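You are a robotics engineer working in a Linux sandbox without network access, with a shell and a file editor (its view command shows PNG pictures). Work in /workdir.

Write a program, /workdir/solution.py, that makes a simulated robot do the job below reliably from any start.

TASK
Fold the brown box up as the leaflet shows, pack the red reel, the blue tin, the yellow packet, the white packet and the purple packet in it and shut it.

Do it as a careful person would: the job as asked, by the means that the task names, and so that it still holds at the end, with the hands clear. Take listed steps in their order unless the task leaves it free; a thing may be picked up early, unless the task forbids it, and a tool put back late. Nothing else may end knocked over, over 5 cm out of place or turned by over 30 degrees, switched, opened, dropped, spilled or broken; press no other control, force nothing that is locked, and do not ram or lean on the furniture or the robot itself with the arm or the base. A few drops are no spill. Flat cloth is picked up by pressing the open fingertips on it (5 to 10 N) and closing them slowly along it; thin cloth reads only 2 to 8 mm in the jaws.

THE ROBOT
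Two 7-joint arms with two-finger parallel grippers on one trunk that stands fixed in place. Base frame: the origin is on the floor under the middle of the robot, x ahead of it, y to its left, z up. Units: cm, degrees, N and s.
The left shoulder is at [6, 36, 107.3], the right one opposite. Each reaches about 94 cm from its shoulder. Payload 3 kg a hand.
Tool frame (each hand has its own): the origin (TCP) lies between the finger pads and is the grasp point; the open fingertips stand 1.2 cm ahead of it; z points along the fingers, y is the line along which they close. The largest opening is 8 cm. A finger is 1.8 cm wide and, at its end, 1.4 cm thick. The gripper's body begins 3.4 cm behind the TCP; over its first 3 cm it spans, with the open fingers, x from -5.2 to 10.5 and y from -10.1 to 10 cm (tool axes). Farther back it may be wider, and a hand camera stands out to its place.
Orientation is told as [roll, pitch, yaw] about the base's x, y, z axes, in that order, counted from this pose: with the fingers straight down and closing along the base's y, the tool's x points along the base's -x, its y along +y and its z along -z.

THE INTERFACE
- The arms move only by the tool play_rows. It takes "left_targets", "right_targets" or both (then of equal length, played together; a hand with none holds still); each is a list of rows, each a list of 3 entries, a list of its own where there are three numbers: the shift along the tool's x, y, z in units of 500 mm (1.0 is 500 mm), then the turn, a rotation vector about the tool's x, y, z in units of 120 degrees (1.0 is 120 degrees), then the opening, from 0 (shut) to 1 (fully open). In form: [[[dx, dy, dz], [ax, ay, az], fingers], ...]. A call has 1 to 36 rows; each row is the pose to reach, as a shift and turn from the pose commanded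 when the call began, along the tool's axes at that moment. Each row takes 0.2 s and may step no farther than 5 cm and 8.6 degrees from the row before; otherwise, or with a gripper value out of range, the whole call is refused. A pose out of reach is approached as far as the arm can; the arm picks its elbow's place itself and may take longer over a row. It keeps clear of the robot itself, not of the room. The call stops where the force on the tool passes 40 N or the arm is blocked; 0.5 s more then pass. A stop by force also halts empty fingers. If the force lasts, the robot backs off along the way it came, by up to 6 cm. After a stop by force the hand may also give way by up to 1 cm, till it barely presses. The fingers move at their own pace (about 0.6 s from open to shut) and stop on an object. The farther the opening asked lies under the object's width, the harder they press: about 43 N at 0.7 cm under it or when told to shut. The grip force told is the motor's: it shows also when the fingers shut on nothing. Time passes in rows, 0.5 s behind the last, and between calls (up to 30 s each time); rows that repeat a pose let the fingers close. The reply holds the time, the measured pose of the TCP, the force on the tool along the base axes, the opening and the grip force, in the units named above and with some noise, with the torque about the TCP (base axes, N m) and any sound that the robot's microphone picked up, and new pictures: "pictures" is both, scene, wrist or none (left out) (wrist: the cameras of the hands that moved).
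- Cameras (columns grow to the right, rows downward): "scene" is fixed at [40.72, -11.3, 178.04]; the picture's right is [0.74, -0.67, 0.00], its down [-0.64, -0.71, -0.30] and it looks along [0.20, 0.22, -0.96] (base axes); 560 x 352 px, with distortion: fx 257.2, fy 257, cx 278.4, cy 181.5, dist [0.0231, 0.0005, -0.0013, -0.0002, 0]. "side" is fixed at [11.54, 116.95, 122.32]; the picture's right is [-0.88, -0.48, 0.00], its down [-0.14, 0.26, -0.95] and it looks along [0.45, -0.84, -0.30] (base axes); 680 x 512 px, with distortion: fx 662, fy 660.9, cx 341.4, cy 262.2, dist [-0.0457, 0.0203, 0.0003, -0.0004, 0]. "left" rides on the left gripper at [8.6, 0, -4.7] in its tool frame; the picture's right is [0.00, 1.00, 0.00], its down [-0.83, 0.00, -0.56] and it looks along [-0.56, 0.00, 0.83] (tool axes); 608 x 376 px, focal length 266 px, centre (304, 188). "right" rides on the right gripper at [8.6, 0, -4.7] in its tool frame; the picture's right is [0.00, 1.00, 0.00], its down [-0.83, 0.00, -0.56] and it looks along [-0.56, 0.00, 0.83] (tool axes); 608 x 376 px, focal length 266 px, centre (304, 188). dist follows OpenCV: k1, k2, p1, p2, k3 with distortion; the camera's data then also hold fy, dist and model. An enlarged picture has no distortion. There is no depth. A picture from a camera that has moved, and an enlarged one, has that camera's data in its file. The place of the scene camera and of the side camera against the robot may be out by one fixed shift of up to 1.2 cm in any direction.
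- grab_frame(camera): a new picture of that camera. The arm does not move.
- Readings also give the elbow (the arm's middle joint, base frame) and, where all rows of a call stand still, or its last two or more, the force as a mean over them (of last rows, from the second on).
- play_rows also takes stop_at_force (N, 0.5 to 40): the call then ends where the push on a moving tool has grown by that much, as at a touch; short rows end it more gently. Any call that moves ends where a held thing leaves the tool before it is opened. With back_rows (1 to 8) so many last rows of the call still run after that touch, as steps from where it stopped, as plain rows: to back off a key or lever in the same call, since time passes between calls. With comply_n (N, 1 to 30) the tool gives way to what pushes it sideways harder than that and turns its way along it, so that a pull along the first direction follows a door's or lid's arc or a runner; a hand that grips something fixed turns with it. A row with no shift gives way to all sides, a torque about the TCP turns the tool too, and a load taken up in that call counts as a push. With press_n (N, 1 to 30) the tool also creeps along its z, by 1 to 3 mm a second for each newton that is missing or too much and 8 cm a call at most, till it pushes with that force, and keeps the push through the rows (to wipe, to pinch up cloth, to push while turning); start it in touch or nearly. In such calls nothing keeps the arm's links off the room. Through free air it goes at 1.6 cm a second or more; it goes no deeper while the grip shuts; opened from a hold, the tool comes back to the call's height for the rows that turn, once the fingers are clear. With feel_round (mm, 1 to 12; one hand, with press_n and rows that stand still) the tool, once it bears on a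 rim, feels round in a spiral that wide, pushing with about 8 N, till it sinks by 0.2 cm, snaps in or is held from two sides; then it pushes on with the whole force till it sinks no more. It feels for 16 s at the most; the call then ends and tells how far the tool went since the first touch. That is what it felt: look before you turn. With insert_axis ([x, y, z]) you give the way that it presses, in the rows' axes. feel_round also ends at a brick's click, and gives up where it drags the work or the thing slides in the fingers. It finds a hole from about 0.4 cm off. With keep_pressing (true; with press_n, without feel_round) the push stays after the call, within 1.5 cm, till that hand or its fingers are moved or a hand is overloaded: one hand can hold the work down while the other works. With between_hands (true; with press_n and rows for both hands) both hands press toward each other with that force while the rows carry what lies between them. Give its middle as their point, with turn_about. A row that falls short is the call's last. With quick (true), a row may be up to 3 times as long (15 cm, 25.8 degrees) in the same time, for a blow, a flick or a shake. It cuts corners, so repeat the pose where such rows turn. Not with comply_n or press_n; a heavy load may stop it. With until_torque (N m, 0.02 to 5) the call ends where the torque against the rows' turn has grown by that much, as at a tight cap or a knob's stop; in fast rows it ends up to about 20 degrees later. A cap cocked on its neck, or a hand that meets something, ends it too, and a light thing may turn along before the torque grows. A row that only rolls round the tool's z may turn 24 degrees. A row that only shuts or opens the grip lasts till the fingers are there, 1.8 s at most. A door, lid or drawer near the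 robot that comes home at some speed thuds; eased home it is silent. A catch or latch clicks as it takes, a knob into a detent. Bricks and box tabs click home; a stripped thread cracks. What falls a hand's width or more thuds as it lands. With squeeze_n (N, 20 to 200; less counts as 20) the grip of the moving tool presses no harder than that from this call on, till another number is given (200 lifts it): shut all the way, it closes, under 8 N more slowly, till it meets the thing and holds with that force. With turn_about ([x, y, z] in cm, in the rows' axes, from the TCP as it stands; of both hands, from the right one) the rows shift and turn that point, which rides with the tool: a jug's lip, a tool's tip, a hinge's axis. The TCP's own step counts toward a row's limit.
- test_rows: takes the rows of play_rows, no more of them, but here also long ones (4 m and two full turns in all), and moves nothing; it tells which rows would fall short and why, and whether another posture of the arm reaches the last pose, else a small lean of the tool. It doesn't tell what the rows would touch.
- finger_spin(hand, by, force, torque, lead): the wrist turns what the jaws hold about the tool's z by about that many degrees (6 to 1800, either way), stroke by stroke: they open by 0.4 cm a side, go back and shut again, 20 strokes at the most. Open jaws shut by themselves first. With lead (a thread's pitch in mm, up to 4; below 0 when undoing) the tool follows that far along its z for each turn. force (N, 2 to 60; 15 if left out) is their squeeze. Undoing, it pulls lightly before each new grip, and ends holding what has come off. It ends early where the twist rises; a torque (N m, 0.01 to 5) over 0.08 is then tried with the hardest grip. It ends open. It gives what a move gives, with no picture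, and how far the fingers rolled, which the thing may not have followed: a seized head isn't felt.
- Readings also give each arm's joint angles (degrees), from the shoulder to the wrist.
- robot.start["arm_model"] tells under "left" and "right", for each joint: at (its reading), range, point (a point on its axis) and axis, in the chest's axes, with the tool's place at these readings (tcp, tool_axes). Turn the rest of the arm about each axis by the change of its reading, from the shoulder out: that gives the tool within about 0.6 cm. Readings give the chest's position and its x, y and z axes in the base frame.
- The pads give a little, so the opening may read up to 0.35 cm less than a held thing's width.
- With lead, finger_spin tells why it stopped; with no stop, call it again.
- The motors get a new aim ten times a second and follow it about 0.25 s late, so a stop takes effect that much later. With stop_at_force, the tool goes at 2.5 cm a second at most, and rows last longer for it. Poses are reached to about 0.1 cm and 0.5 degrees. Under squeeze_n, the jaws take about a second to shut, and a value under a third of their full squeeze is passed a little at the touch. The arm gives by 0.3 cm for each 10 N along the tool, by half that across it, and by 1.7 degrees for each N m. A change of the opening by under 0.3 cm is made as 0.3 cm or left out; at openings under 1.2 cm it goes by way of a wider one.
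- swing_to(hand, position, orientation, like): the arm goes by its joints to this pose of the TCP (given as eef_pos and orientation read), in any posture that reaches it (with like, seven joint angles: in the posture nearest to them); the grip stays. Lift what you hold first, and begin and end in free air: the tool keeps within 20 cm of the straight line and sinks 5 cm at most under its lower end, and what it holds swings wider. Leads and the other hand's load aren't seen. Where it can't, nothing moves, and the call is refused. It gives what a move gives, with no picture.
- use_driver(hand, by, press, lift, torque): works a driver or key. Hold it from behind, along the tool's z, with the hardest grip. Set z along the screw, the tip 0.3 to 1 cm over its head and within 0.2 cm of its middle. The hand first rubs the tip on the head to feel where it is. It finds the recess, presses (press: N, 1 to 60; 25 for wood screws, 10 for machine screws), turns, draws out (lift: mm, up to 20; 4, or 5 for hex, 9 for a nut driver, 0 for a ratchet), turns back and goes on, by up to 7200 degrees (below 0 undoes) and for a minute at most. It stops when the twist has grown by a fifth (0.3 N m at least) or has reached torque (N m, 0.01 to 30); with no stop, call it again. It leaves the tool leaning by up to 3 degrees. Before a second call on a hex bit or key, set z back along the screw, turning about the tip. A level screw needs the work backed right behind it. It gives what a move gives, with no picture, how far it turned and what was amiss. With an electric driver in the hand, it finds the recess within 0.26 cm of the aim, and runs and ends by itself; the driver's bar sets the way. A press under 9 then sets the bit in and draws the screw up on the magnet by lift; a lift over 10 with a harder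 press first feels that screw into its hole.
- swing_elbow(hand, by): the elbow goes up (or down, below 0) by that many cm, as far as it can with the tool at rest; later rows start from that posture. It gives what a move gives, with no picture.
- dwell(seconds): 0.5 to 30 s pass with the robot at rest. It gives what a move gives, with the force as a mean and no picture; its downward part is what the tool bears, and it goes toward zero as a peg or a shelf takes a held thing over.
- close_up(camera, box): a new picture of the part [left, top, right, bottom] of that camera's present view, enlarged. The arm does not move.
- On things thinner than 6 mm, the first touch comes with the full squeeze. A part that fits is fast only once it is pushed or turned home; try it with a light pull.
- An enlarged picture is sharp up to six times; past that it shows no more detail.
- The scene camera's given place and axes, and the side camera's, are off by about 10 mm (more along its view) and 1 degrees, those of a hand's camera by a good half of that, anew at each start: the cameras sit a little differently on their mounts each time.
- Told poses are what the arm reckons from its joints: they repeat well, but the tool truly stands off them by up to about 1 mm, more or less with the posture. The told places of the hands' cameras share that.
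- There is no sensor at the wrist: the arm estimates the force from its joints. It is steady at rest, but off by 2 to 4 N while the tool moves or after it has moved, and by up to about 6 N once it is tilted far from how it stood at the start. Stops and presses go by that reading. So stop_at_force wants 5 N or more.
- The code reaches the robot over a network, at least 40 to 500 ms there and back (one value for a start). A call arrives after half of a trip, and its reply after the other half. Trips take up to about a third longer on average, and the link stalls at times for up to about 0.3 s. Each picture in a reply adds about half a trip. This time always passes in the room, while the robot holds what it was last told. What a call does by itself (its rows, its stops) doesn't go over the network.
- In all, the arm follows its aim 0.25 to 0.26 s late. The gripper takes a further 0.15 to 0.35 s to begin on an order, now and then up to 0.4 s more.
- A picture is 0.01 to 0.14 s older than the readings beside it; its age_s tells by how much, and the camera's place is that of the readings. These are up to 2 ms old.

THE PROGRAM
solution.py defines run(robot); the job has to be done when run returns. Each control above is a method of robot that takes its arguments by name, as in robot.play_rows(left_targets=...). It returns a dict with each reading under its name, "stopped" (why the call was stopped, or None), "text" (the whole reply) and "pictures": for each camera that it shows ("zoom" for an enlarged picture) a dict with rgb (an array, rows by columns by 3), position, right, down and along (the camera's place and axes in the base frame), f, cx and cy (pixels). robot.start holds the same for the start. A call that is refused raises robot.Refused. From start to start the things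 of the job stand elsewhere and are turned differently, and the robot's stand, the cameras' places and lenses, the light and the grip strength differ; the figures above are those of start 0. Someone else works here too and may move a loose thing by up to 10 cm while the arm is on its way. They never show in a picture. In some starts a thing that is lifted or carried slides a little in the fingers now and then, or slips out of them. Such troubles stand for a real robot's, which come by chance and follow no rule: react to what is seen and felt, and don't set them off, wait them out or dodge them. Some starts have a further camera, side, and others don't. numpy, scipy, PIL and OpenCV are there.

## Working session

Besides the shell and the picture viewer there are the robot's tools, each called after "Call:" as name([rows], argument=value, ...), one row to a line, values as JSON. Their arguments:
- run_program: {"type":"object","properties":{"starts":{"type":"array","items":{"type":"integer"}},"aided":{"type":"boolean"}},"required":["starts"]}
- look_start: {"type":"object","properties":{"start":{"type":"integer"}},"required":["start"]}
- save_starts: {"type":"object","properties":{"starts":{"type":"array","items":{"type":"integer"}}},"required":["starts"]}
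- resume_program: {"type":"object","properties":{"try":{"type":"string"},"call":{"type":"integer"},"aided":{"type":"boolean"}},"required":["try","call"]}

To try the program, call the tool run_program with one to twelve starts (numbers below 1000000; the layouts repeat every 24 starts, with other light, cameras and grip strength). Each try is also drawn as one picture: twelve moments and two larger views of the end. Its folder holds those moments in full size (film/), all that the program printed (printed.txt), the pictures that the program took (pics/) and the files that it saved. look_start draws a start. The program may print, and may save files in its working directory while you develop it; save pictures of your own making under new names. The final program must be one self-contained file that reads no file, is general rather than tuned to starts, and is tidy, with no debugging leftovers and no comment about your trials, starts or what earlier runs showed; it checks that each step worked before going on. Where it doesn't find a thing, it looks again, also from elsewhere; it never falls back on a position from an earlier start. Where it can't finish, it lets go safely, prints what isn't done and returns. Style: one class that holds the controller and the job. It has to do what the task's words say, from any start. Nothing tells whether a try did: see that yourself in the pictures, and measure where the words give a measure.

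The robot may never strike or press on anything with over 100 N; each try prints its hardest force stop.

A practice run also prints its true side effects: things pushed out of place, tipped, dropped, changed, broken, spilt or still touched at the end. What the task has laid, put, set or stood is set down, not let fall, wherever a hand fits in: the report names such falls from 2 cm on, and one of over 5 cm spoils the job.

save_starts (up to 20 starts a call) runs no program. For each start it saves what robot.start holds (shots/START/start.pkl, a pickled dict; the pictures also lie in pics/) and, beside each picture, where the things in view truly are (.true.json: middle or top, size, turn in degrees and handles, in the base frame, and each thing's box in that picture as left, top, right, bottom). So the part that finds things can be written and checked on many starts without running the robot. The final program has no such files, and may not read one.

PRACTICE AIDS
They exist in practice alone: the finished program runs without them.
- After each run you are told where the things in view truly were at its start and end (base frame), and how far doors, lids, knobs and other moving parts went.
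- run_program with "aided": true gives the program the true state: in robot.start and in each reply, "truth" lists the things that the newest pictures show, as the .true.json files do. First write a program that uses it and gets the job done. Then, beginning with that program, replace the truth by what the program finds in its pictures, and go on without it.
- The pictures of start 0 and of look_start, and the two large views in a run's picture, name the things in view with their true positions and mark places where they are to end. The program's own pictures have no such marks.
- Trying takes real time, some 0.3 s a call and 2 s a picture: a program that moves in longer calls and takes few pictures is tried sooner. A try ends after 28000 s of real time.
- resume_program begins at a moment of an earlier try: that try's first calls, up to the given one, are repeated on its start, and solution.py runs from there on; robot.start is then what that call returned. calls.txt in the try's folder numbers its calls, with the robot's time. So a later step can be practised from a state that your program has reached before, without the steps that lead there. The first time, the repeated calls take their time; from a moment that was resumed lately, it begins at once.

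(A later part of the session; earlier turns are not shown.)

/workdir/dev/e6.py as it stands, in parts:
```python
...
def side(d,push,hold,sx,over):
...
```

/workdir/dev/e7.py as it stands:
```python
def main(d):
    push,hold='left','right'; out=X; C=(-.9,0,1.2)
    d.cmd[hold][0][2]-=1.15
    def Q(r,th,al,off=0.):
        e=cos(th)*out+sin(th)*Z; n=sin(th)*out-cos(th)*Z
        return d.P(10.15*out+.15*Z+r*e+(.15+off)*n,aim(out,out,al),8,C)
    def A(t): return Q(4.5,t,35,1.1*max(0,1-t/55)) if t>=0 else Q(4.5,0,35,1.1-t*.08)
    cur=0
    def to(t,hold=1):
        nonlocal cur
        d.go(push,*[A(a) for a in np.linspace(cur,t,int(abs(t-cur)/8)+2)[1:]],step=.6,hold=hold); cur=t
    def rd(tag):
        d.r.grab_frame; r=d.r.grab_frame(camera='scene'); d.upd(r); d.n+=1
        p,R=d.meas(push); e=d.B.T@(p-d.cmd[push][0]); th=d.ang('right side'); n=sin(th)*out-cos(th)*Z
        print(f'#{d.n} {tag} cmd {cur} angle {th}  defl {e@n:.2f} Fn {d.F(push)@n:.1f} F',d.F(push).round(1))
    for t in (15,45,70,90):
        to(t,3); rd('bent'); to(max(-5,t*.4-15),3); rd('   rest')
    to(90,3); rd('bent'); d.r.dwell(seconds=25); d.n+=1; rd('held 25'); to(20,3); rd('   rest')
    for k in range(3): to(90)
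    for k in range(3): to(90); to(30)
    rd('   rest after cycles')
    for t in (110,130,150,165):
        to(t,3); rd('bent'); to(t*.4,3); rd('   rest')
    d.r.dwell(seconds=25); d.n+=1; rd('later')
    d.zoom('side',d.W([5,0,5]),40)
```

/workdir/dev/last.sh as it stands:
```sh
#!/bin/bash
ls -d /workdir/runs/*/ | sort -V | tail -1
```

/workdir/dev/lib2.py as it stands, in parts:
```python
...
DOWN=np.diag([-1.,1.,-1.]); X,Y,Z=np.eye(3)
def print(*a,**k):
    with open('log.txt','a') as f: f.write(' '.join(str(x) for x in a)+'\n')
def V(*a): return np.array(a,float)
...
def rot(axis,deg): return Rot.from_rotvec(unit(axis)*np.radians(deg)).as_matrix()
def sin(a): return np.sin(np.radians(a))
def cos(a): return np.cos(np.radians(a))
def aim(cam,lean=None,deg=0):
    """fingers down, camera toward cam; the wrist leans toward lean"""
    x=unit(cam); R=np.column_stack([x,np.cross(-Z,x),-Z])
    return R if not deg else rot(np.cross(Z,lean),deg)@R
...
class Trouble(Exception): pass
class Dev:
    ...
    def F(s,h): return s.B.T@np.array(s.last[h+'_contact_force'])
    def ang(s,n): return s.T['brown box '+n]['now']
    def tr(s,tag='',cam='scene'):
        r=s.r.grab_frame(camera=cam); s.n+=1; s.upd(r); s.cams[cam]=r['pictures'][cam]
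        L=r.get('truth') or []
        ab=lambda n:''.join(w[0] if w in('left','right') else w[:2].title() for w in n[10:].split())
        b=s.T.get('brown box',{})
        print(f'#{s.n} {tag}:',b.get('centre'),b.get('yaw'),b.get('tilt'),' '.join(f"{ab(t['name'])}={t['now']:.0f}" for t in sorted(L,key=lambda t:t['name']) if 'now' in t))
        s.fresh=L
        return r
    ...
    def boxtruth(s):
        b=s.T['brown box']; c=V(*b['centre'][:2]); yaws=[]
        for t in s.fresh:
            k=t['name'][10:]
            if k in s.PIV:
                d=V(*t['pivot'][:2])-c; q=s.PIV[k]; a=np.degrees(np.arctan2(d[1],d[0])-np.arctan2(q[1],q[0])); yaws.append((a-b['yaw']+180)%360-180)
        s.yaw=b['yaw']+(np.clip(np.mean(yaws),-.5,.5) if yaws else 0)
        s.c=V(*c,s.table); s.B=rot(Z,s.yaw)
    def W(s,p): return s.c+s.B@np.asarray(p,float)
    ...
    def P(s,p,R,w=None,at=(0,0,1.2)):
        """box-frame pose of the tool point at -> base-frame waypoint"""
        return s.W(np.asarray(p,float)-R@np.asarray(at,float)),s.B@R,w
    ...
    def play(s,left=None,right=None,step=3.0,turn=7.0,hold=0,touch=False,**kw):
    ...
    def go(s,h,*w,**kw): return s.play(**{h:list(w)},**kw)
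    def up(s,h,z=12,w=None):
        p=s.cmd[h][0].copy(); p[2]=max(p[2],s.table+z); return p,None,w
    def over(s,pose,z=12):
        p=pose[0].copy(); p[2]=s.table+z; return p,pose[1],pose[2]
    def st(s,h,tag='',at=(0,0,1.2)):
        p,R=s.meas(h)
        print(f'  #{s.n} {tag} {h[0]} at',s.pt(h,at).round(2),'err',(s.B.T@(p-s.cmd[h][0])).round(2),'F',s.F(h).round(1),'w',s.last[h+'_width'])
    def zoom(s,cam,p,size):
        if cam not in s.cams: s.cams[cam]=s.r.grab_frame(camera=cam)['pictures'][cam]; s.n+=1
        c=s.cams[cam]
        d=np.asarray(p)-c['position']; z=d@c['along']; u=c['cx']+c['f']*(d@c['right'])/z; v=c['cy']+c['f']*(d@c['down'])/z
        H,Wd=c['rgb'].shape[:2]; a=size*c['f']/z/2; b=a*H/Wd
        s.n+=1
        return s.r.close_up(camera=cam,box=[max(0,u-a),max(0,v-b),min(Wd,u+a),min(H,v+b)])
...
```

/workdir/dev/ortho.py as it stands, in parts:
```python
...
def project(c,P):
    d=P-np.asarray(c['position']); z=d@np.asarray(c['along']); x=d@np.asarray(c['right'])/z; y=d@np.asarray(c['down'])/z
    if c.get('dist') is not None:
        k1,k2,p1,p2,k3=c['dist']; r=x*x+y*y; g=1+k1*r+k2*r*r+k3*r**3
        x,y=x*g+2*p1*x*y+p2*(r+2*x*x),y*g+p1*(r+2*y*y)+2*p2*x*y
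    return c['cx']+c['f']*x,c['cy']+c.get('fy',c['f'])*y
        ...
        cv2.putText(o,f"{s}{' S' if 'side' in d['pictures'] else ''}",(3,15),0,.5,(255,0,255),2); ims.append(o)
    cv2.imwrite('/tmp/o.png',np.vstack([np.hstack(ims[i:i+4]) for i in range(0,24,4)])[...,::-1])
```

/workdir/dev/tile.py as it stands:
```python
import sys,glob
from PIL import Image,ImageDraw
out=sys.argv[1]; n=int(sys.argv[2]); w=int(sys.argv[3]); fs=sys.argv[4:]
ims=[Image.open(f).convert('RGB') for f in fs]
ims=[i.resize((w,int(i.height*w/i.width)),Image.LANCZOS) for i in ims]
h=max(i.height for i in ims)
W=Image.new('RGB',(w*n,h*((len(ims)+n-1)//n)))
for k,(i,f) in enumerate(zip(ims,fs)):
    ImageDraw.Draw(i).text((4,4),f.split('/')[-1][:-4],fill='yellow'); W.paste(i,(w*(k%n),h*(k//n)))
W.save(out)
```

Call:
resume_program(try="015_start18", call=34, aided=true)

```text
start 18: the program ran to its end; ended at 185 s after 49 calls; force stops 1, the hardest at 41 N; side effects: parcel is still touched; parcel right side is still touched; picture: runs/016_start18/film.png
truly, at the start (base frame, cm): brown box middle [62.7, -2.3, 74.1], turned 174.0 degrees; red reel middle [55.1, 31.9, 74.9], turned 101.0 degrees; brown box inside top [62.7, -2.5, 74.3], turned 174.0 degrees; blue tin middle [82.2, 17.5, 74.9], turned 138.0 degrees; yellow packet middle [85.5, 4.7, 74.9], turned -98.0 degrees; white packet middle [63.6, -46.1, 74.8], turned -78.0 degrees; purple packet middle [74.8, -43.0, 74.9], turned 38.0 degrees; brown box lid middle [60.4, -24.3, 74.1], turned to 0.0 degrees (shut 90.0, open 0.0); brown box inner wall middle [64.5, 14.8, 74.1], turned to -0.0 degrees (shut 90.0, open 0.0); brown box wall top middle [64.2, 11.9, 74.1], turned to -0.0 degrees (shut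 90.0, open 0.0); brown box front wall middle [63.8, 9.0, 74.1], turned to -0.0 degrees (shut 90.0, open 0.0); brown box lid flap middle [59.3, -34.6, 74.1], turned to 0.0 degrees (shut 90.0, open 0.0); brown box right front ear middle [51.1, 10.2, 74.1], turned to -0.0 degrees (shut 90.0, open 0.0); brown box back wall middle [61.5, -13.6, 74.1], turned to -0.0 degrees (shut 90.0, open 0.0); brown box right lid wing middle [48.7, -23.5, 74.1], turned to 0.0 degrees (shut 90.0, open 0.0); brown box left lid wing middle [72.1, -25.9, 74.1], turned to 0.0 degrees (shut 90.0, open 0.0)
truly, at the end (base frame, cm): brown box middle [54.9, 2.5, 74.1], turned 152.0 degrees; red reel middle [55.1, 31.9, 74.9], turned 101.0 degrees; brown box inside top [54.8, 2.4, 74.3], turned 152.0 degrees; blue tin middle [82.2, 17.5, 74.9], turned 138.0 degrees; yellow packet middle [85.5, 4.7, 74.9], turned -98.0 degrees; white packet middle [63.6, -46.1, 74.8], turned -78.0 degrees; purple packet middle [74.8, -43.0, 74.9], turned 38.0 degrees; brown box right side middle [47.8, 6.3, 75.8], turned to 141.6 degrees (shut 90.0, open 0.0); brown box left side middle [66.3, -3.4, 74.2], turned to 1.0 degrees (shut 90.0, open 0.0); brown box right back ear middle [42.1, -3.3, 76.5], turned to -18.2 degrees (shut 90.0, open 0.0); brown box right front ear middle [52.4, 16.4, 76.5], turned to -18.2 degrees (shut 90.0, open 0.0); brown box back wall middle [49.6, -7.5, 74.2], turned to 0.0 degrees (shut 90.0, open 0.0); brown box front wall middle [60.1, 12.6, 74.2], turned to 0.0 degrees (shut 90.0, open 0.0); brown box wall top middle [61.5, 15.2, 74.2], turned to 0.0 degrees (shut 90.0, open 0.0); brown box left back ear middle [61.0, -13.4, 74.2], turned to 0.0 degrees (shut 90.0, open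 0.0); brown box left front ear middle [71.4, 6.6, 74.2], turned to 0.0 degrees (shut 90.0, open 0.0)
truly, parts that move: brown box lid turns from 90 (shut) to 0 (open) degrees: 0 at the start, 0 to 0 on the way, 0 at the end; brown box inner wall turns from 90 (shut) to 0 (open) degrees: -0 at the start, -0 to -0 on the way, -0 at the end; brown box wall top turns from 90 (shut) to 0 (open) degrees: -0 at the start, -0 to -0 on the way, 0 at the end; brown box front wall turns from 90 (shut) to 0 (open) degrees: -0 at the start, -0 to -0 on the way, 0 at the end; brown box lid flap turns from 90 (shut) to 0 (open) degrees: 0 at the start, 0 to 0 on the way, 0 at the end; brown box right front ear turns from 90 (shut) to 0 (open) degrees: -0 at the start, -22 to -0 on the way, -18.2 at the end; brown box back wall turns from 90 (shut) to 0 (open) degrees: -0 at the start, -0 to -0 on the way, 0 at the end; brown box right lid wing turns from 90 (shut) to 0 (open) degrees: 0 at the start, 0 to 0 on the way, 0 at the end
```

```bash
cd /workdir && cat $(sh dev/last.sh)/log.txt
```

```text
#1 start: [54.5, 2.5, 74.1] 152.0 0 BaWa=0 FrWa=0 lBaEa=0 lFrEa=0 lSi=1 rBaEa=0 rFrEa=0 rSi=0 WaTo=0
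#3 bent cmd 15 angle 11.6  defl 0.09 Fn 4.8 F [ 4.1 -1.5 -4. ]
#5    rest cmd -5 angle -0.0  defl -0.05 Fn -0.9 F [-1.2  1.3  0.9]
#7 bent cmd 45 angle 42.8  defl 0.01 Fn 1.9 F [ 0.8 -0.3 -1.9]
#9    rest cmd 3.0 angle 19.2  defl 0.00 Fn -1.9 F [-1.5  0.1  1.5]
#11 bent cmd 70 angle 68.0  defl 0.04 Fn 5.5 F [ 4.9  0.8 -2.5]
#13    rest cmd 13.0 angle 32.8  defl -0.04 Fn -2.3 F [-1.4  1.3  1.9]
#15 bent cmd 90 angle 87.6  defl 0.09 Fn 4.6 F [4.6 1.1 0.4]
#17    rest cmd 21.0 angle 44.1  defl -0.01 Fn -0.5 F [1.3 0.1 2. ]
#19 bent cmd 90 angle 88.0  defl 0.05 Fn 4.9 F [ 5.  -0.   1.8]
#21 held 25 cmd 90 angle 88.0  defl 0.05 Fn 4.9 F [ 5.  -0.   1.8]
#23    rest cmd 20 angle 50.8  defl -0.03 Fn -0.7 F [-1.1  0.2 -0.2]
#33    rest after cycles cmd 30 angle 50.9  defl -0.04 Fn 0.3 F [-0.1 -0.2 -0.7]
#35 bent cmd 110 angle 107.6  defl 0.08 Fn 4.2 F [ 3.9 -0.1  1.7]
#37    rest cmd 44.0 angle 56.6  defl -0.02 Fn 0.0 F [ 0.6 -1.   0.9]
#39 bent cmd 130 angle 127.6  defl 0.13 Fn 3.1 F [ 2.5 -0.4  1.9]
#41    rest cmd 52.0 angle 67.2  defl -0.05 Fn -1.5 F [-1.7  0.5 -0.1]
#43 bent cmd 150 angle 144.6  defl 0.39 Fn 15.0 F [ 9.1  1.7 12. ]
#45    rest cmd 60.0 angle 76.7  defl -0.04 Fn -1.5 F [-1.1  1.   1.9]
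  #46 ! stopped in row 16 (left hand): the force on the tool passed its limit at 41 N (the readings are from after the stop); the commanded pose is now the measured one
TROUBLE blocked
  #46  l at [ 7.11 -0.03  2.43] err [0. 0. 0.] F [1.2 1.6 6.2] w 7.99
  #46  r at [-3.21 -0.18  0.33] err [-0.21 -0.22  1.19] F [-0.4  1.2  2.3] w 7.99
#47 trouble: [54.9, 2.5, 74.1] 152.0 0 BaWa=0 FrWa=0 lBaEa=0 lFrEa=0 lSi=1 rBaEa=-21 rFrEa=-21 rSi=142 WaTo=0
```

```bash
cd /workdir
python3 - <<'EOF'
s=open('dev/e7.py').read()
s=s[:s.index("    for t in (15,45")]+'''    to(139,1); to(55,2); rd('   rest 0s')
    for T in (2,4,8,16,30,60,120):
        to(139,1); t0=d.last['t']
        for k in range(int(np.ceil(T/30))): d.r.dwell(seconds=min(T,30)); d.n+=1
        rd('bent'); to(60,2); rd(f'   rest {T}s')
    for k in range(3): d.r.dwell(seconds=30); d.n+=1; rd('later')
'''
open('dev/e8.py','w').write(s)
EOF
cat dev/lib2.py dev/e8.py > solution.py
```

```text
(no output)
```

Call:
resume_program(try="015_start18", call=34, aided=true)

```text
start 18: the program ran to its end; ended at 483 s after 50 calls; force stops 0; side effects: parcel is still touched; picture: runs/017_start18/film.png
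truly, at the start (base frame, cm): brown box middle [62.7, -2.3, 74.1], turned 174.0 degrees; red reel middle [55.1, 31.9, 74.9], turned 101.0 degrees; brown box inside top [62.7, -2.5, 74.3], turned 174.0 degrees; blue tin middle [82.2, 17.5, 74.9], turned 138.0 degrees; yellow packet middle [85.5, 4.7, 74.9], turned -98.0 degrees; white packet middle [63.6, -46.1, 74.8], turned -78.0 degrees; purple packet middle [74.8, -43.0, 74.9], turned 38.0 degrees; brown box lid middle [60.4, -24.3, 74.1], turned to 0.0 degrees (shut 90.0, open 0.0); brown box inner wall middle [64.5, 14.8, 74.1], turned to -0.0 degrees (shut 90.0, open 0.0); brown box wall top middle [64.2, 11.9, 74.1], turned to -0.0 degrees (shut 90.0, open 0.0); brown box front wall middle [63.8, 9.0, 74.1], turned to -0.0 degrees (shut 90.0, open 0.0); brown box lid flap middle [59.3, -34.6, 74.1], turned to 0.0 degrees (shut 90.0, open 0.0); brown box right front ear middle [51.1, 10.2, 74.1], turned to -0.0 degrees (shut 90.0, open 0.0); brown box back wall middle [61.5, -13.6, 74.1], turned to -0.0 degrees (shut 90.0, open 0.0); brown box right lid wing middle [48.7, -23.5, 74.1], turned to 0.0 degrees (shut 90.0, open 0.0); brown box left lid wing middle [72.1, -25.9, 74.1], turned to 0.0 degrees (shut 90.0, open 0.0)
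truly, at the end (base frame, cm): brown box middle [54.7, 2.6, 74.1], turned 152.0 degrees; red reel middle [55.1, 31.9, 74.9], turned 101.0 degrees; brown box inside top [54.6, 2.5, 74.3], turned 152.0 degrees; blue tin middle [82.2, 17.5, 74.9], turned 138.0 degrees; yellow packet middle [85.5, 4.7, 74.9], turned -98.0 degrees; white packet middle [63.6, -46.1, 74.8], turned -78.0 degrees; purple packet middle [74.8, -43.0, 74.9], turned 38.0 degrees; brown box right side middle [45.3, 7.5, 76.8], turned to 81.4 degrees (shut 90.0, open 0.0); brown box left side middle [66.0, -3.3, 74.2], turned to 0.9 degrees (shut 90.0, open 0.0); brown box right back ear middle [40.1, -2.4, 76.8], turned to -1.1 degrees (shut 90.0, open 0.0); brown box back wall middle [49.4, -7.4, 74.1], turned to 0.0 degrees (shut 90.0, open 0.0); brown box front wall middle [59.9, 12.6, 74.1], turned to -0.0 degrees (shut 90.0, open 0.0); brown box right front ear middle [50.5, 17.5, 76.8], turned to -1.1 degrees (shut 90.0, open 0.0); brown box wall top middle [61.3, 15.3, 74.2], turned to 0.0 degrees (shut 90.0, open 0.0); brown box left back ear middle [60.8, -13.3, 74.2], turned to 0.0 degrees (shut 90.0, open 0.0); brown box left front ear middle [71.2, 6.6, 74.2], turned to 0.0 degrees (shut 90.0, open 0.0)
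truly, parts that move: brown box lid turns from 90 (shut) to 0 (open) degrees: 0 at the start, 0 to 0 on the way, 0 at the end; brown box inner wall turns from 90 (shut) to 0 (open) degrees: -0 at the start, -0 to -0 on the way, -0 at the end; brown box wall top turns from 90 (shut) to 0 (open) degrees: -0 at the start, -0 to -0 on the way, 0 at the end; brown box front wall turns from 90 (shut) to 0 (open) degrees: -0 at the start, -0 to -0 on the way, -0 at the end; brown box lid flap turns from 90 (shut) to 0 (open) degrees: 0 at the start, 0 to 0 on the way, 0 at the end; brown box right front ear turns from 90 (shut) to 0 (open) degrees: -0 at the start, -4.7 to -0 on the way, -1.1 at the end; brown box back wall turns from 90 (shut) to 0 (open) degrees: -0 at the start, -0 to -0 on the way, 0 at the end; brown box right lid wing turns from 90 (shut) to 0 (open) degrees: 0 at the start, 0 to 0 on the way, 0 at the end
```

```bash
cd /workdir; cat $(sh dev/last.sh)/log.txt
```

```text
#1 start: [54.5, 2.5, 74.1] 152.0 0 BaWa=0 FrWa=0 lBaEa=0 lFrEa=0 lSi=1 rBaEa=0 rFrEa=0 rSi=0 WaTo=0
#5    rest 0s cmd 55 angle 71.4  defl -0.04 Fn -2.4 F [-2.   0.5  1.5]
#8 bent cmd 139 angle 136.8  defl 0.18 Fn 6.9 F [5.9 0.4 3.9]
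#10    rest 2s cmd 60 angle 78.6  defl -0.05 Fn -0.4 F [-0.1  1.7  1.8]
#13 bent cmd 139 angle 136.5  defl 0.19 Fn 5.2 F [2.3 2.  5. ]
#15    rest 4s cmd 60 angle 80.7  defl -0.01 Fn -1.2 F [-0.9  0.6  2.4]
#18 bent cmd 139 angle 136.9  defl 0.16 Fn 5.4 F [1.6 0.2 5.9]
#20    rest 8s cmd 60 angle 81.4  defl 0.01 Fn -1.0 F [-0.7  2.4  2.1]
#23 bent cmd 139 angle 136.5  defl 0.17 Fn 7.1 F [4.8 0.7 5.2]
#25    rest 16s cmd 60 angle 81.4  defl -0.02 Fn -1.3 F [-1.1 -0.   1.2]
#28 bent cmd 139 angle 136.2  defl 0.17 Fn 6.4 F [ 3.9 -0.4  5.1]
#30    rest 30s cmd 60 angle 81.4  defl -0.01 Fn -0.8 F [-0.6  0.9  1.5]
#34 bent cmd 139 angle 136.3  defl 0.16 Fn 4.4 F [2.9 2.6 3.3]
#36    rest 60s cmd 60 angle 81.4  defl 0.02 Fn -1.5 F [-1.6 -1.1 -0.6]
#42 bent cmd 139 angle 136.4  defl 0.12 Fn 6.0 F [4.2 1.  4.2]
#44    rest 120s cmd 60 angle 81.4  defl -0.04 Fn -0.3 F [-0.4 -0.5 -0.6]
#46 later cmd 60 angle 81.4  defl -0.04 Fn -0.3 F [-0.4 -0.5 -0.6]
#48 later cmd 60 angle 81.4  defl -0.04 Fn -0.3 F [-0.4 -0.5 -0.6]
#50 later cmd 60 angle 81.4  defl -0.04 Fn -0.3 F [-0.4 -0.5 -0.6]
```

```bash
cd /workdir
sed -n 9,13p runs/015_start18/calls.txt
cat > dev/s1.py <<'EOF'
C=(-.9,0,1.2)
class Flap:
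    """hinge through h (box frame), panel pointing along out when flat"""
    def __init__(s,d,h,out,r,lean=35): s.d,s.h,s.out,s.r,s.lean=d,V(*h),out,r,lean
    def at(s,th,off=None,r=None,w=8,lean=None):
        e=cos(th)*s.out+sin(th)*Z; n=sin(th)*s.out-cos(th)*Z; lean=s.lean if lean is None else lean
        if off is None: off=.8*np.tan(np.radians(np.clip(90-lean-th,0,60)))
        return s.d.P(s.h+(r or s.r)*e+(.15+off)*n,aim(s.out,s.out,lean),w,C)
    def arc(s,a,b,**k): return [s.at(t,**k) for t in np.linspace(a,b,int(abs(b-a)/8)+2)[1:]]
def press(d,h,p,R,depth,w=8):
    d.go(h,d.P(V(*p[:2],.3-depth),R,w),step=.4,hold=1)
def reverse_far(d):
    RH=aim(-X); hp=d.P((-12,0,.3),RH,8); f=Flap(d,(-10.15,0,.15),X,24.8)
    q=f.at(0,1.4,27)
    d.play([d.up('left'),d.over(q),q,f.at(0,1.4)],[d.up('right'),d.over(hp),d.over(hp,2.2)])
    press(d,'right',(-12,0),RH,.7); d.st('right')
    for a,b in((0,25),(25,50)):
        d.go('left',*f.arc(a,b),step=1.5,hold=1); d.st('left',b,C); d.st('right'); d.tr()
    d.zoom('side',d.W([0,5,8]),70)
    d.go('left',*f.arc(50,0),f.at(0,1.6),f.at(0,1.6,27),step=1.5)
    d.play([d.over(q)],[d.over(hp,2.2),d.over(hp)]); d.tr('pre'); d.boxtruth()
def side(d,push,hold,sx,t0):
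    out=sx*X; RH=aim(-out); f=Flap(d,(10.15*sx,0,.15),out,4.5)
    hp=d.P(-3*out+.3*Z,RH,8)
    if t0: a=d.P(17*out+1.2*Z,aim(out,out,35),8,C); b=d.P(14.6*out+1.2*Z,aim(out,out,35),8,C)
    else: a=f.at(0,1.4,7); b=f.at(0,1.4)
    d.play(**{push:[d.up(push),d.over(a),d.over(a,4),a],hold:[d.up(hold),d.over(hp),d.over(hp,2.2)]})
    press(d,hold,-3*out,RH,1.0); d.st(hold)
    d.go(push,b,*f.arc(t0,141),step=.7,hold=1); d.st(push,141,C); d.st(hold); d.tr()
    d.r.dwell(seconds=5); d.n+=1
    d.go(push,*f.arc(141,65),step=1.2)
    d.play(**{push:[f.at(65,r=7),d.over(f.at(65,r=7))],hold:[d.over(hp,2.2),d.over(hp)]}); d.tr('off'); d.boxtruth()
EOF
cat > dev/e9.py <<'EOF'
def main(d):
    R=aim(-X,X,34)
    d.play([(V(40,40,100),DOWN,8)],[d.P((0,7,34),R,8,(8.6,0,-4.7))],step=4)
    r=d.r.grab_frame(camera='right'); d.n+=1
    for b in ([40,30,320,346],[290,30,570,346]): d.r.close_up(camera='right',box=b); d.n+=1
    for b in ([120,50,320,174],[120,202,320,326],[300,50,520,186],[300,190,520,326]): d.r.close_up(camera='right',box=b); d.n+=1
    d.go('right',d.P((-12,5,15),aim(-X)))
    reverse_far(d)
    side(d,'right','left',-1,25)
    side(d,'left','right',1,0)
    d.zoom('side',d.W([0,0,5]),60)
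EOF
cat dev/lib2.py dev/s1.py dev/e9.py > solution.py
```

```text
9 21.7 s play_rows
10 21.8 s grab_frame
11 26.4 s play_rows
12 28.6 s play_rows
13 30.2 s play_rows
```

Call:
resume_program(try="015_start18", call=10, aided=true)

```text
start 18: the program ran to its end; ended at 92 s after 38 calls; force stops 0; side effects: none; picture: runs/018_start18/film.png
truly, at the start (base frame, cm): brown box middle [62.7, -2.3, 74.1], turned 174.0 degrees; red reel middle [55.1, 31.9, 74.9], turned 101.0 degrees; brown box inside top [62.7, -2.5, 74.3], turned 174.0 degrees; blue tin middle [82.2, 17.5, 74.9], turned 138.0 degrees; yellow packet middle [85.5, 4.7, 74.9], turned -98.0 degrees; white packet middle [63.6, -46.1, 74.8], turned -78.0 degrees; purple packet middle [74.8, -43.0, 74.9], turned 38.0 degrees; brown box lid middle [60.4, -24.3, 74.1], turned to 0.0 degrees (shut 90.0, open 0.0); brown box inner wall middle [64.5, 14.8, 74.1], turned to -0.0 degrees (shut 90.0, open 0.0); brown box wall top middle [64.2, 11.9, 74.1], turned to -0.0 degrees (shut 90.0, open 0.0); brown box front wall middle [63.8, 9.0, 74.1], turned to -0.0 degrees (shut 90.0, open 0.0); brown box lid flap middle [59.3, -34.6, 74.1], turned to 0.0 degrees (shut 90.0, open 0.0); brown box right front ear middle [51.1, 10.2, 74.1], turned to -0.0 degrees (shut 90.0, open 0.0); brown box back wall middle [61.5, -13.6, 74.1], turned to -0.0 degrees (shut 90.0, open 0.0); brown box right lid wing middle [48.7, -23.5, 74.1], turned to 0.0 degrees (shut 90.0, open 0.0); brown box left lid wing middle [72.1, -25.9, 74.1], turned to 0.0 degrees (shut 90.0, open 0.0)
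truly, at the end (base frame, cm): brown box middle [54.6, 2.7, 74.2], turned 152.0 degrees; red reel middle [55.1, 31.9, 74.9], turned 101.0 degrees; brown box inside top [54.5, 2.5, 74.3], turned 152.0 degrees; blue tin middle [82.2, 17.5, 74.9], turned 138.0 degrees; yellow packet middle [85.5, 4.7, 74.9], turned -98.0 degrees; white packet middle [63.6, -46.1, 74.8], turned -78.0 degrees; purple packet middle [74.8, -43.0, 74.9], turned 38.0 degrees; brown box right side middle [45.3, 7.6, 76.8], turned to 80.1 degrees (shut 90.0, open 0.0); brown box left side middle [64.0, -2.3, 76.8], turned to 80.0 degrees (shut 90.0, open 0.0); brown box right back ear middle [39.9, -2.3, 76.8], turned to -0.9 degrees (shut 90.0, open 0.0); brown box right front ear middle [50.5, 17.6, 76.8], turned to -0.9 degrees (shut 90.0, open 0.0); brown box left back ear middle [58.8, -12.3, 76.8], turned to -1.0 degrees (shut 90.0, open 0.0); brown box back wall middle [49.3, -7.3, 74.2], turned to 0.7 degrees (shut 90.0, open 0.0); brown box left front ear middle [69.3, 7.6, 76.8], turned to -1.0 degrees (shut 90.0, open 0.0); brown box front wall middle [59.9, 12.7, 74.2], turned to 0.1 degrees (shut 90.0, open 0.0); brown box wall top middle [61.3, 15.3, 74.2], turned to 0.0 degrees (shut 90.0, open 0.0)
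truly, parts that move: brown box lid turns from 90 (shut) to 0 (open) degrees: 0 at the start, 0 to 0 on the way, 0 at the end; brown box inner wall turns from 90 (shut) to 0 (open) degrees: -0 at the start, -0 to -0 on the way, -0 at the end; brown box wall top turns from 90 (shut) to 0 (open) degrees: -0 at the start, -0 to -0 on the way, 0 at the end; brown box front wall turns from 90 (shut) to 0 (open) degrees: -0 at the start, -0 to 1.2 on the way, 0.1 at the end; brown box lid flap turns from 90 (shut) to 0 (open) degrees: 0 at the start, 0 to 0 on the way, 0 at the end; brown box right front ear turns from 90 (shut) to 0 (open) degrees: -0 at the start, -6.3 to -0 on the way, -0.9 at the end; brown box back wall turns from 90 (shut) to 0 (open) degrees: -0 at the start, -0 to 16.5 on the way, 0.7 at the end; brown box right lid wing turns from 90 (shut) to 0 (open) degrees: 0 at the start, 0 to 0 on the way, 0 at the end
```

```bash
cd /workdir; cat $(sh dev/last.sh)/log.txt; ls $(sh dev/last.sh)/pics/*.png
```

```text
#1 start: [54.4, 2.5, 74.2] 152.0 0 BaWa=-0 FrWa=0 InWa=-0 lBaEa=0 lFrEa=0 lLiWi=0 lSi=0 Li=0 WaTo=0
  #12  r at [-12.11  -0.12   0.3 ] err [-0.1  -0.12  0.7 ] F [ 1.8  5.8 13.1] w 7.97
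  #13 25 l at [12.64 -0.03  9.99] err [ 0.06 -0.04 -0.08] F [ 1.  -2.1  0.5] w 7.94
  #13  r at [-12.15  -0.16   0.34] err [-0.15 -0.16  0.74] F [ 0.7  4.4 13. ] w 7.99
#14 : [55.3, 2.2, 78.3] 152.0 24 BaWa=7 FrWa=1 lBaEa=0 lFrEa=0 lSi=23 rBaEa=0 rFrEa=0 rSi=4 WaTo=0
  #15 50 l at [ 6.04 -0.05 18.96] err [ 0.08 -0.06 -0.04] F [ 2.2  1.2 -0.5] w 7.94
  #15  r at [-12.14  -0.17   0.37] err [-0.14 -0.17  0.77] F [ 0.7  3.8 13.5] w 7.99
#16 : [57.5, 1.1, 81.8] 152.0 48 BaWa=16 FrWa=1 lBaEa=0 lFrEa=0 lSi=48 rBaEa=0 rFrEa=0 rSi=7 WaTo=0
#21 pre: [54.4, 2.6, 74.1] 152.0 0 BaWa=1 FrWa=1 lBaEa=0 lFrEa=0 lSi=16 rBaEa=0 rFrEa=0 rSi=1 WaTo=0
  #23  l at [ 3.05 -0.05  0.31] err [ 0.05 -0.05  1.01] F [ 9.6  2.4 29.4] w 7.97
  #24 141 r at [-6.96 -0.01  3.45] err [-0.21 -0.02  0.36] F [-3.8  0.7  4.5] w 7.99
  #24  l at [ 3.03 -0.06  0.31] err [ 0.03 -0.06  1.01] F [ 9.   2.  29.1] w 7.97
#25 : [54.5, 2.6, 74.1] 152.0 0 BaWa=1 FrWa=0 lBaEa=-4 lFrEa=-4 lSi=137 rBaEa=0 rFrEa=0 rSi=1 WaTo=0
#29 off: [54.5, 2.6, 74.2] 152.0 0 BaWa=1 FrWa=0 lBaEa=-1 lFrEa=-1 lSi=80 rBaEa=0 rFrEa=0 rSi=1 WaTo=0
  #31  r at [-3.05 -0.15  0.31] err [-0.04 -0.15  1.01] F [ 4.7  7.1 20.7] w 7.99
  #32 141 l at [6.87 0.01 3.32] err [0.12 0.01 0.21] F [ 3.9 -0.8  5.8] w 7.94
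  #32  r at [-3.1  -0.22  0.3 ] err [-0.1  -0.21  1.  ] F [ 1.3  3.8 19.3] w 7.99
#33 : [54.6, 2.7, 74.1] 152.0 0 BaWa=1 FrWa=0 lBaEa=-1 lFrEa=-1 lSi=80 rBaEa=-5 rFrEa=-5 rSi=137 WaTo=0
#37 off: [54.6, 2.7, 74.2] 152.0 0 BaWa=1 FrWa=0 lBaEa=-1 lFrEa=-1 lSi=80 rBaEa=-1 rFrEa=-1 rSi=80 WaTo=0
/workdir/runs/018_start18//pics/014_scene.png
/workdir/runs/018_start18//pics/015_scene.png
/workdir/runs/018_start18//pics/017_right.png
/workdir/runs/018_start18//pics/018_zoom.png
/workdir/runs/018_start18//pics/019_zoom.png
/workdir/runs/018_start18//pics/020_zoom.png
/workdir/runs/018_start18//pics/021_zoom.png
/workdir/runs/018_start18//pics/022_zoom.png
/workdir/runs/018_start18//pics/023_zoom.png
/workdir/runs/018_start18//pics/030_scene.png
/workdir/runs/018_start18//pics/032_scene.png
/workdir/runs/018_start18//pics/033_side.png
/workdir/runs/018_start18//pics/034_zoom.png
/workdir/runs/018_start18//pics/038_scene.png
/workdir/runs/018_start18//pics/044_scene.png
/workdir/runs/018_start18//pics/049_scene.png
/workdir/runs/018_start18//pics/055_scene.png
/workdir/runs/018_start18//pics/060_scene.png
/workdir/runs/018_start18//pics/061_zoom.png
```

```bash
cd /workdir && cat > dev/outline.py <<'EOF'
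import json,cv2,numpy as np,sys
sys.path.insert(0,'dev')
from ortho import project
R='runs/018_start18/pics/'
def cam(n):
    j=json.load(open(R+n+'.json')); print(j) if n=='018_zoom' else 0
    j['rgb']=cv2.imread(R+n+'.png'); return j
k=24; xs=17-np.arange(34*k)/k; ys=-22+np.arange(59*k)/k
a=np.radians(152); B=np.array([[np.cos(a),-np.sin(a),0],[np.sin(a),np.cos(a),0],[0,0,1]])
P=np.stack([*np.meshgrid(xs,ys,indexing='ij'),np.full((len(xs),len(ys)),.3)],-1)@B.T+[54.4,2.5,74]
out=np.zeros(P.shape,np.uint8)
for n in['017_right','018_zoom','019_zoom','020_zoom','021_zoom','022_zoom','023_zoom']:
    c=cam(n); u,v=project(c,P); H,W=c['rgb'].shape[:2]; m=(u>1)&(u<W-2)&(v>1)&(v<H-2)
    out[m]=cv2.remap(c['rgb'],u.astype('f'),v.astype('f'),cv2.INTER_CUBIC)[m]
out=cv2.convertScaleAbs(out,alpha=1.4)
for x in range(-15,16,5): cv2.putText(out,str(x),(0,(17-x)*k),0,.4,(0,255,255)); cv2.line(out,(0,(17-x)*k),(40,(17-x)*k),(0,255,255))
for y in range(-20,36,5): cv2.putText(out,str(y),((y+22)*k,12),0,.4,(0,255,255)); cv2.line(out,((y+22)*k,0),((y+22)*k,25),(0,255,255))
cv2.imwrite('/tmp/o.png',out)
EOF
python3 dev/outline.py; python3 dev/tile.py /tmp/t.png 2 680 runs/018_start18/pics/{034,061}_zoom.png
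```

```text
{'position': [51.3, -3.59, 108.0], 'right': [-0.462, -0.8869, -0.0015], 'down': [-0.8869, 0.462, 0.005], 'along': [-0.0037, 0.0036, -1.0], 'f': 316.8, 'cx': 361.7, 'cy': 188.0, 'age_s': 0.027}
```

View /tmp/o.png

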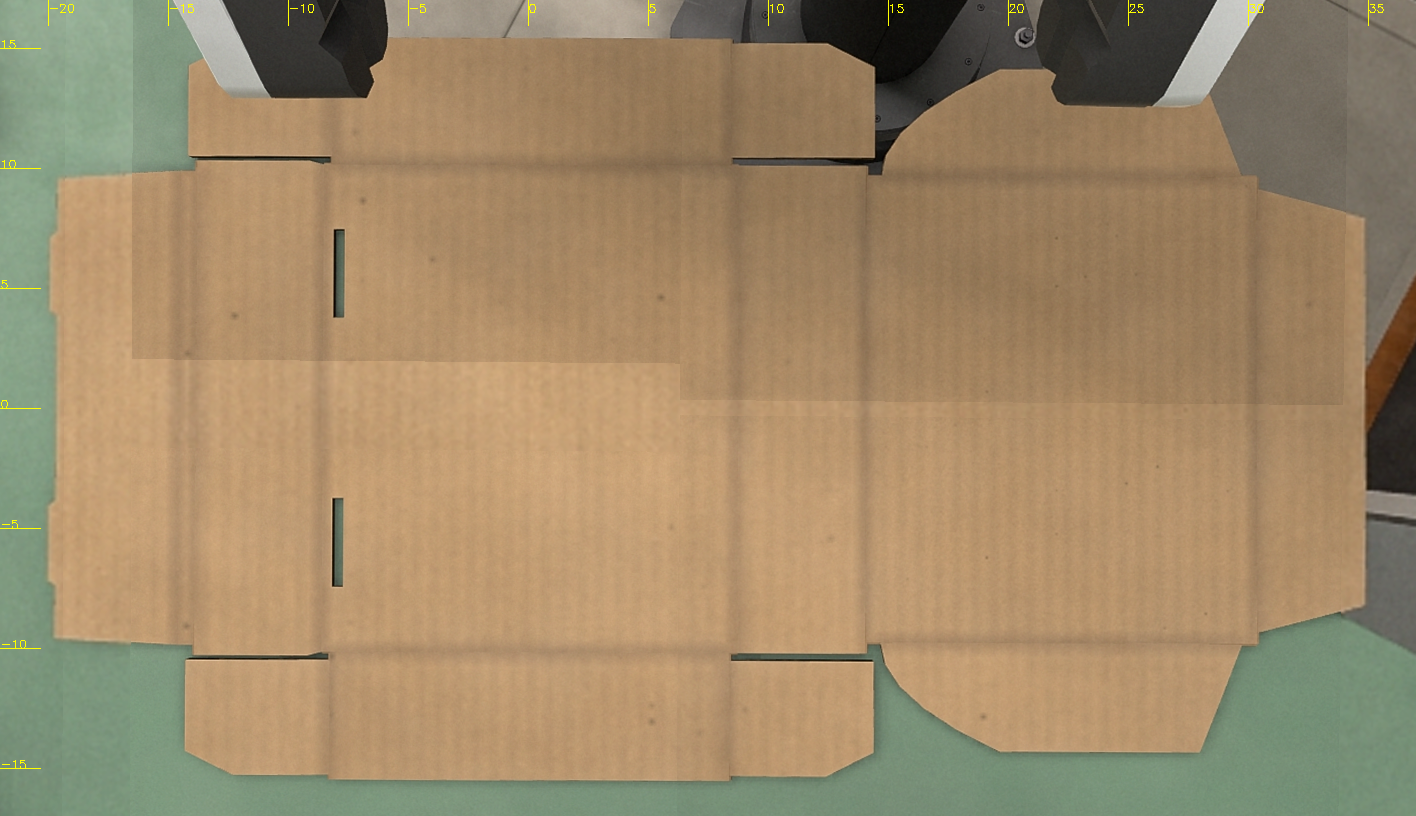

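View /tmp/t.png

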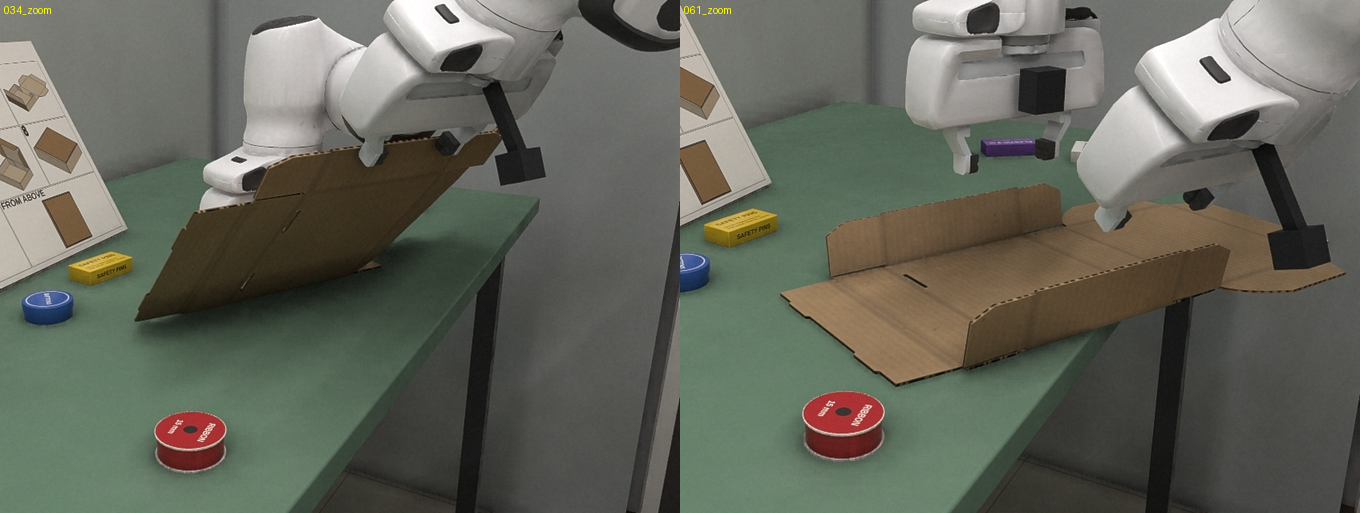

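```bash
cd /workdir
tail -4 runs/018_start18/calls.txt
cat > dev/s2.py <<'EOF'
def ears(d,push,hold,sy,phi=144,y=7.0):
    t=sy*Y; RH=aim(-X*(1 if hold=='right' else -1)); hp=d.P(-y*t+.3*Z,RH,8)
    d.play(**{hold:[d.up(hold),d.over(hp),d.over(hp,2.2)],push:[d.up(push),d.P(16*t+12*Z,aim(t,t,25),5)]})
    press(d,hold,-y*t,RH,.8); d.st(hold)
    for sx in(-1,1):
        out=sx*X; s=80; u=cos(s)*out+sin(s)*Z; m=-sin(s)*out+cos(s)*Z
        R=rot(np.cross(Z,out),90-s)@aim(t,t,25); k=np.sign(R[:,1]@m); h=10.15*out+8.31*t+.15*Z
        def E(f,w=5.0,r=3.4,up=3.5,off=0):
            th=1.18*np.clip((100-f)/20,0,1)
            return d.P(h+up*u+r*(cos(f)*t+sin(f)*m)+(.15+off)*(sin(f)*t-cos(f)*m),R,w,(-.9,k*(w/2+th),1.2))
        a=E(0,off=1.2)
        d.go(push,d.over(a,10),a)
        d.go(push,*[E(f) for f in range(0,121,15)],step=.9)
        w=3.4*sin(phi)+.15*abs(cos(phi))+.15; e=E(phi,w)
        d.go(push,(e[0],e[1],4.4),step=.7); d.go(push,e,hold=2); d.st(push,'pinch'); d.tr()
        if sx>0: d.zoom('side',d.W(h+2*Z),30)
        d.r.dwell(seconds=4); d.n+=1
        d.go(push,(e[0],e[1],5.0),hold=1); d.go(push,E(110),E(90),E(65),E(65,up=7),d.over(E(65),10),step=1.2); d.tr('ear')
    return hp
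def front(d,push='left',hold='right',x=0.):
    t=-Y; R0=aim(X); k=np.sign(R0[:,1]@Y); h=V(x,-8.65,.15)
    def G(p,roll=0,w=8,th=1.18): return d.P(p,aim(X,t,roll),w,(0,k*(w/2+th),1.2))
    d.go(push,d.over(G(V(x,-20.8,0)),10),G(V(x,-20.8,1)))
    d.go(push,G(V(x,-20.5,-.12)),step=.3,hold=1); d.st(push,'down',(0,k*5.18,1.2)); F0=d.F(push)
    for y in(-19.4,-19.15,-19,-18.85):
        d.go(push,G(V(x,y,-.12)),step=.3,hold=1); d.st(push,y,(0,k*5.18,1.2))
        if (d.F(push)-F0)@t>11: break
    r0=-y-8.65
    def A(a):
        r=np.interp(a,[0,30,65],[r0,r0+.1,10.0]); off=np.interp(a,[0,30,50,65,90],[.27,.3,.5,.3,.15])
        return G(h+r*(cos(a)*t+sin(a)*Z)+off*(sin(a)*t-cos(a)*Z),np.interp(a,[10,60],[0,25]))
    for a,b in((0,12),(12,40),(40,90)):
        d.go(push,*[A(v) for v in np.linspace(a,b,7)[1:]],step=.4 if b<20 else 1,hold=1); d.st(push,b,(0,k*5.18,1.2)); d.tr()
        if d.ang('front wall')<b/3: raise Trouble('slipped')
    def Bp(f,r=3.8):
        e=cos(f)*Z+sin(f)*Y; n=-cos(f)*Y+sin(f)*Z
        return h+5.31*Z+.67*(cos(f/2)*Z+sin(f/2)*Y)+r*e+.15*n
    def Bq(f): return G(Bp(f),np.interp(f,[60,110],[25,0]),8,1.18*np.clip((105-f)/30,0,1))
    d.go(push,*[Bq(f) for f in range(0,61,10)],step=.7,hold=1); d.st(push,60); d.tr(); d.zoom('side',d.W([0,-5,7]),45)
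    p=d.cmd[hold][0]; d.go(hold,(p+1.5*Z,None,None),(p+8*Z,None,None),(p+10*Z+d.B@Y*10,None,None)); d.tr('alone')
    d.go(push,*[Bq(f) for f in range(70,101,10)],step=.6,hold=1); d.st(push,100); d.tr(); d.zoom('side',d.W([0,-5,4]),35)
    d.go(push,*[Bq(f) for f in range(110,141,10)],step=.6,hold=1); d.st(push,140); d.tr(); d.zoom('side',d.W([0,-5,4]),35)
    yi=Bp(140)[1]
    for w in(5.5,3.8,2.4,1.5,.6):
        yo=np.interp(w,[3.8,5.5],[-8.8,yi-5.5]); d.go(push,d.P((x,yo+w/2,2.6),R0,w),step=.5,hold=2); d.st(push,w); d.tr()
    d.zoom('side',d.W([0,-5,4]),35)
    d.go(push,(None,None,3),hold=3); d.go(push,d.up(push)); d.tr('free'); d.zoom('side',d.W([0,0,4]),45)
EOF
cat > dev/e10.py <<'EOF'
def main(d):
    ears(d,'right','left',1); d.boxtruth()
    ears(d,'left','right',-1,y=8.3); d.boxtruth()
    d.zoom('side',d.W([0,0,5]),50)
    front(d)
EOF
cat dev/lib2.py dev/s1.py dev/s2.py dev/e10.py > solution.py
```

```text
45 90.4 s play_rows
46 92.0 s play_rows
47 92.1 s grab_frame
48 92.2 s close_up
```

Call:
resume_program(try="018_start18", call=47, aided=true)

```text
start 18: the program ran to its end; ended at 96 s after 5 calls; force stops 0; side effects: none; picture: runs/019_start18/film.png
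truly, at the start (base frame, cm): brown box middle [62.7, -2.3, 74.1], turned 174.0 degrees; red reel middle [55.1, 31.9, 74.9], turned 101.0 degrees; brown box inside top [62.7, -2.5, 74.3], turned 174.0 degrees; blue tin middle [82.2, 17.5, 74.9], turned 138.0 degrees; yellow packet middle [85.5, 4.7, 74.9], turned -98.0 degrees; white packet middle [63.6, -46.1, 74.8], turned -78.0 degrees; purple packet middle [74.8, -43.0, 74.9], turned 38.0 degrees; brown box lid middle [60.4, -24.3, 74.1], turned to 0.0 degrees (shut 90.0, open 0.0); brown box inner wall middle [64.5, 14.8, 74.1], turned to -0.0 degrees (shut 90.0, open 0.0); brown box wall top middle [64.2, 11.9, 74.1], turned to -0.0 degrees (shut 90.0, open 0.0); brown box front wall middle [63.8, 9.0, 74.1], turned to -0.0 degrees (shut 90.0, open 0.0); brown box lid flap middle [59.3, -34.6, 74.1], turned to 0.0 degrees (shut 90.0, open 0.0); brown box right front ear middle [51.1, 10.2, 74.1], turned to -0.0 degrees (shut 90.0, open 0.0); brown box back wall middle [61.5, -13.6, 74.1], turned to -0.0 degrees (shut 90.0, open 0.0); brown box right lid wing middle [48.7, -23.5, 74.1], turned to 0.0 degrees (shut 90.0, open 0.0); brown box left lid wing middle [72.1, -25.9, 74.1], turned to 0.0 degrees (shut 90.0, open 0.0)
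truly, at the end (base frame, cm): brown box middle [54.6, 2.7, 74.2], turned 152.0 degrees; red reel middle [55.1, 31.9, 74.9], turned 101.0 degrees; brown box inside top [54.5, 2.5, 74.3], turned 152.0 degrees; blue tin middle [82.2, 17.5, 74.9], turned 138.0 degrees; yellow packet middle [85.5, 4.7, 74.9], turned -98.0 degrees; white packet middle [63.6, -46.1, 74.8], turned -78.0 degrees; purple packet middle [74.8, -43.0, 74.9], turned 38.0 degrees; brown box right side middle [45.3, 7.6, 76.8], turned to 80.1 degrees (shut 90.0, open 0.0); brown box right front ear middle [50.5, 17.6, 76.8], turned to -0.9 degrees (shut 90.0, open 0.0); brown box back wall middle [49.3, -7.3, 74.2], turned to 0.7 degrees (shut 90.0, open 0.0); brown box left back ear middle [58.8, -12.3, 76.8], turned to -1.0 degrees (shut 90.0, open 0.0); brown box left side middle [64.0, -2.3, 76.8], turned to 80.0 degrees (shut 90.0, open 0.0); brown box right back ear middle [39.9, -2.3, 76.8], turned to -0.9 degrees (shut 90.0, open 0.0); brown box front wall middle [59.9, 12.7, 74.2], turned to 0.1 degrees (shut 90.0, open 0.0); brown box wall top middle [61.3, 15.3, 74.2], turned to 0.0 degrees (shut 90.0, open 0.0); brown box lid middle [44.2, -16.9, 74.2], turned to -0.8 degrees (shut 90.0, open 0.0)
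truly, parts that move: brown box lid turns from 90 (shut) to 0 (open) degrees: 0 at the start, -0.8 to 0 on the way, -0.8 at the end; brown box inner wall turns from 90 (shut) to 0 (open) degrees: -0 at the start, -0 to -0 on the way, -0 at the end; brown box wall top turns from 90 (shut) to 0 (open) degrees: -0 at the start, -0 to -0 on the way, 0 at the end; brown box front wall turns from 90 (shut) to 0 (open) degrees: -0 at the start, -0 to 1.2 on the way, 0.1 at the end; brown box lid flap turns from 90 (shut) to 0 (open) degrees: 0 at the start, 0 to 0 on the way, 0 at the end; brown box right front ear turns from 90 (shut) to 0 (open) degrees: -0 at the start, -6.3 to -0 on the way, -0.9 at the end; brown box back wall turns from 90 (shut) to 0 (open) degrees: -0 at the start, -0 to 16.5 on the way, 0.7 at the end; brown box right lid wing turns from 90 (shut) to 0 (open) degrees: 0 at the start, 0 to 0 on the way, 0 at the end
```

```bash
cd /workdir; cat $(sh dev/last.sh)/log.txt; ls $(sh dev/last.sh)/pics/*zoom.png
```

```text
#1 start: [54.6, 2.7, 74.2] 152.0 0 BaWa=1 FrWa=0 lBaEa=-1 lFrEa=-1 lSi=80 rBaEa=-1 rFrEa=-1 rSi=80 WaTo=0
  #2 ! left hand out of reach, approached as far as the arm can: row 6 (row 6: the arm would meet the other arm; short by 1.2 cm and 3.0 degrees)
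TROUBLE blocked
  #2  l at [10.03 -1.93 10.88] err [0. 0. 0.] F [ 0.1 -0.2  1.7] w 7.94
  #2  r at [-1.97  5.79 11.22] err [0. 0. 0.] F [ 1.1 -0.4 -0.8] w 6.79
#3 trouble: [54.6, 2.7, 74.2] 152.0 0 BaWa=1 FrWa=0 lBaEa=-1 lSi=80 Li=-1 rBaEa=-1 rFrEa=-1 rSi=80 WaTo=0
/workdir/runs/019_start18//pics/068_zoom.png
```

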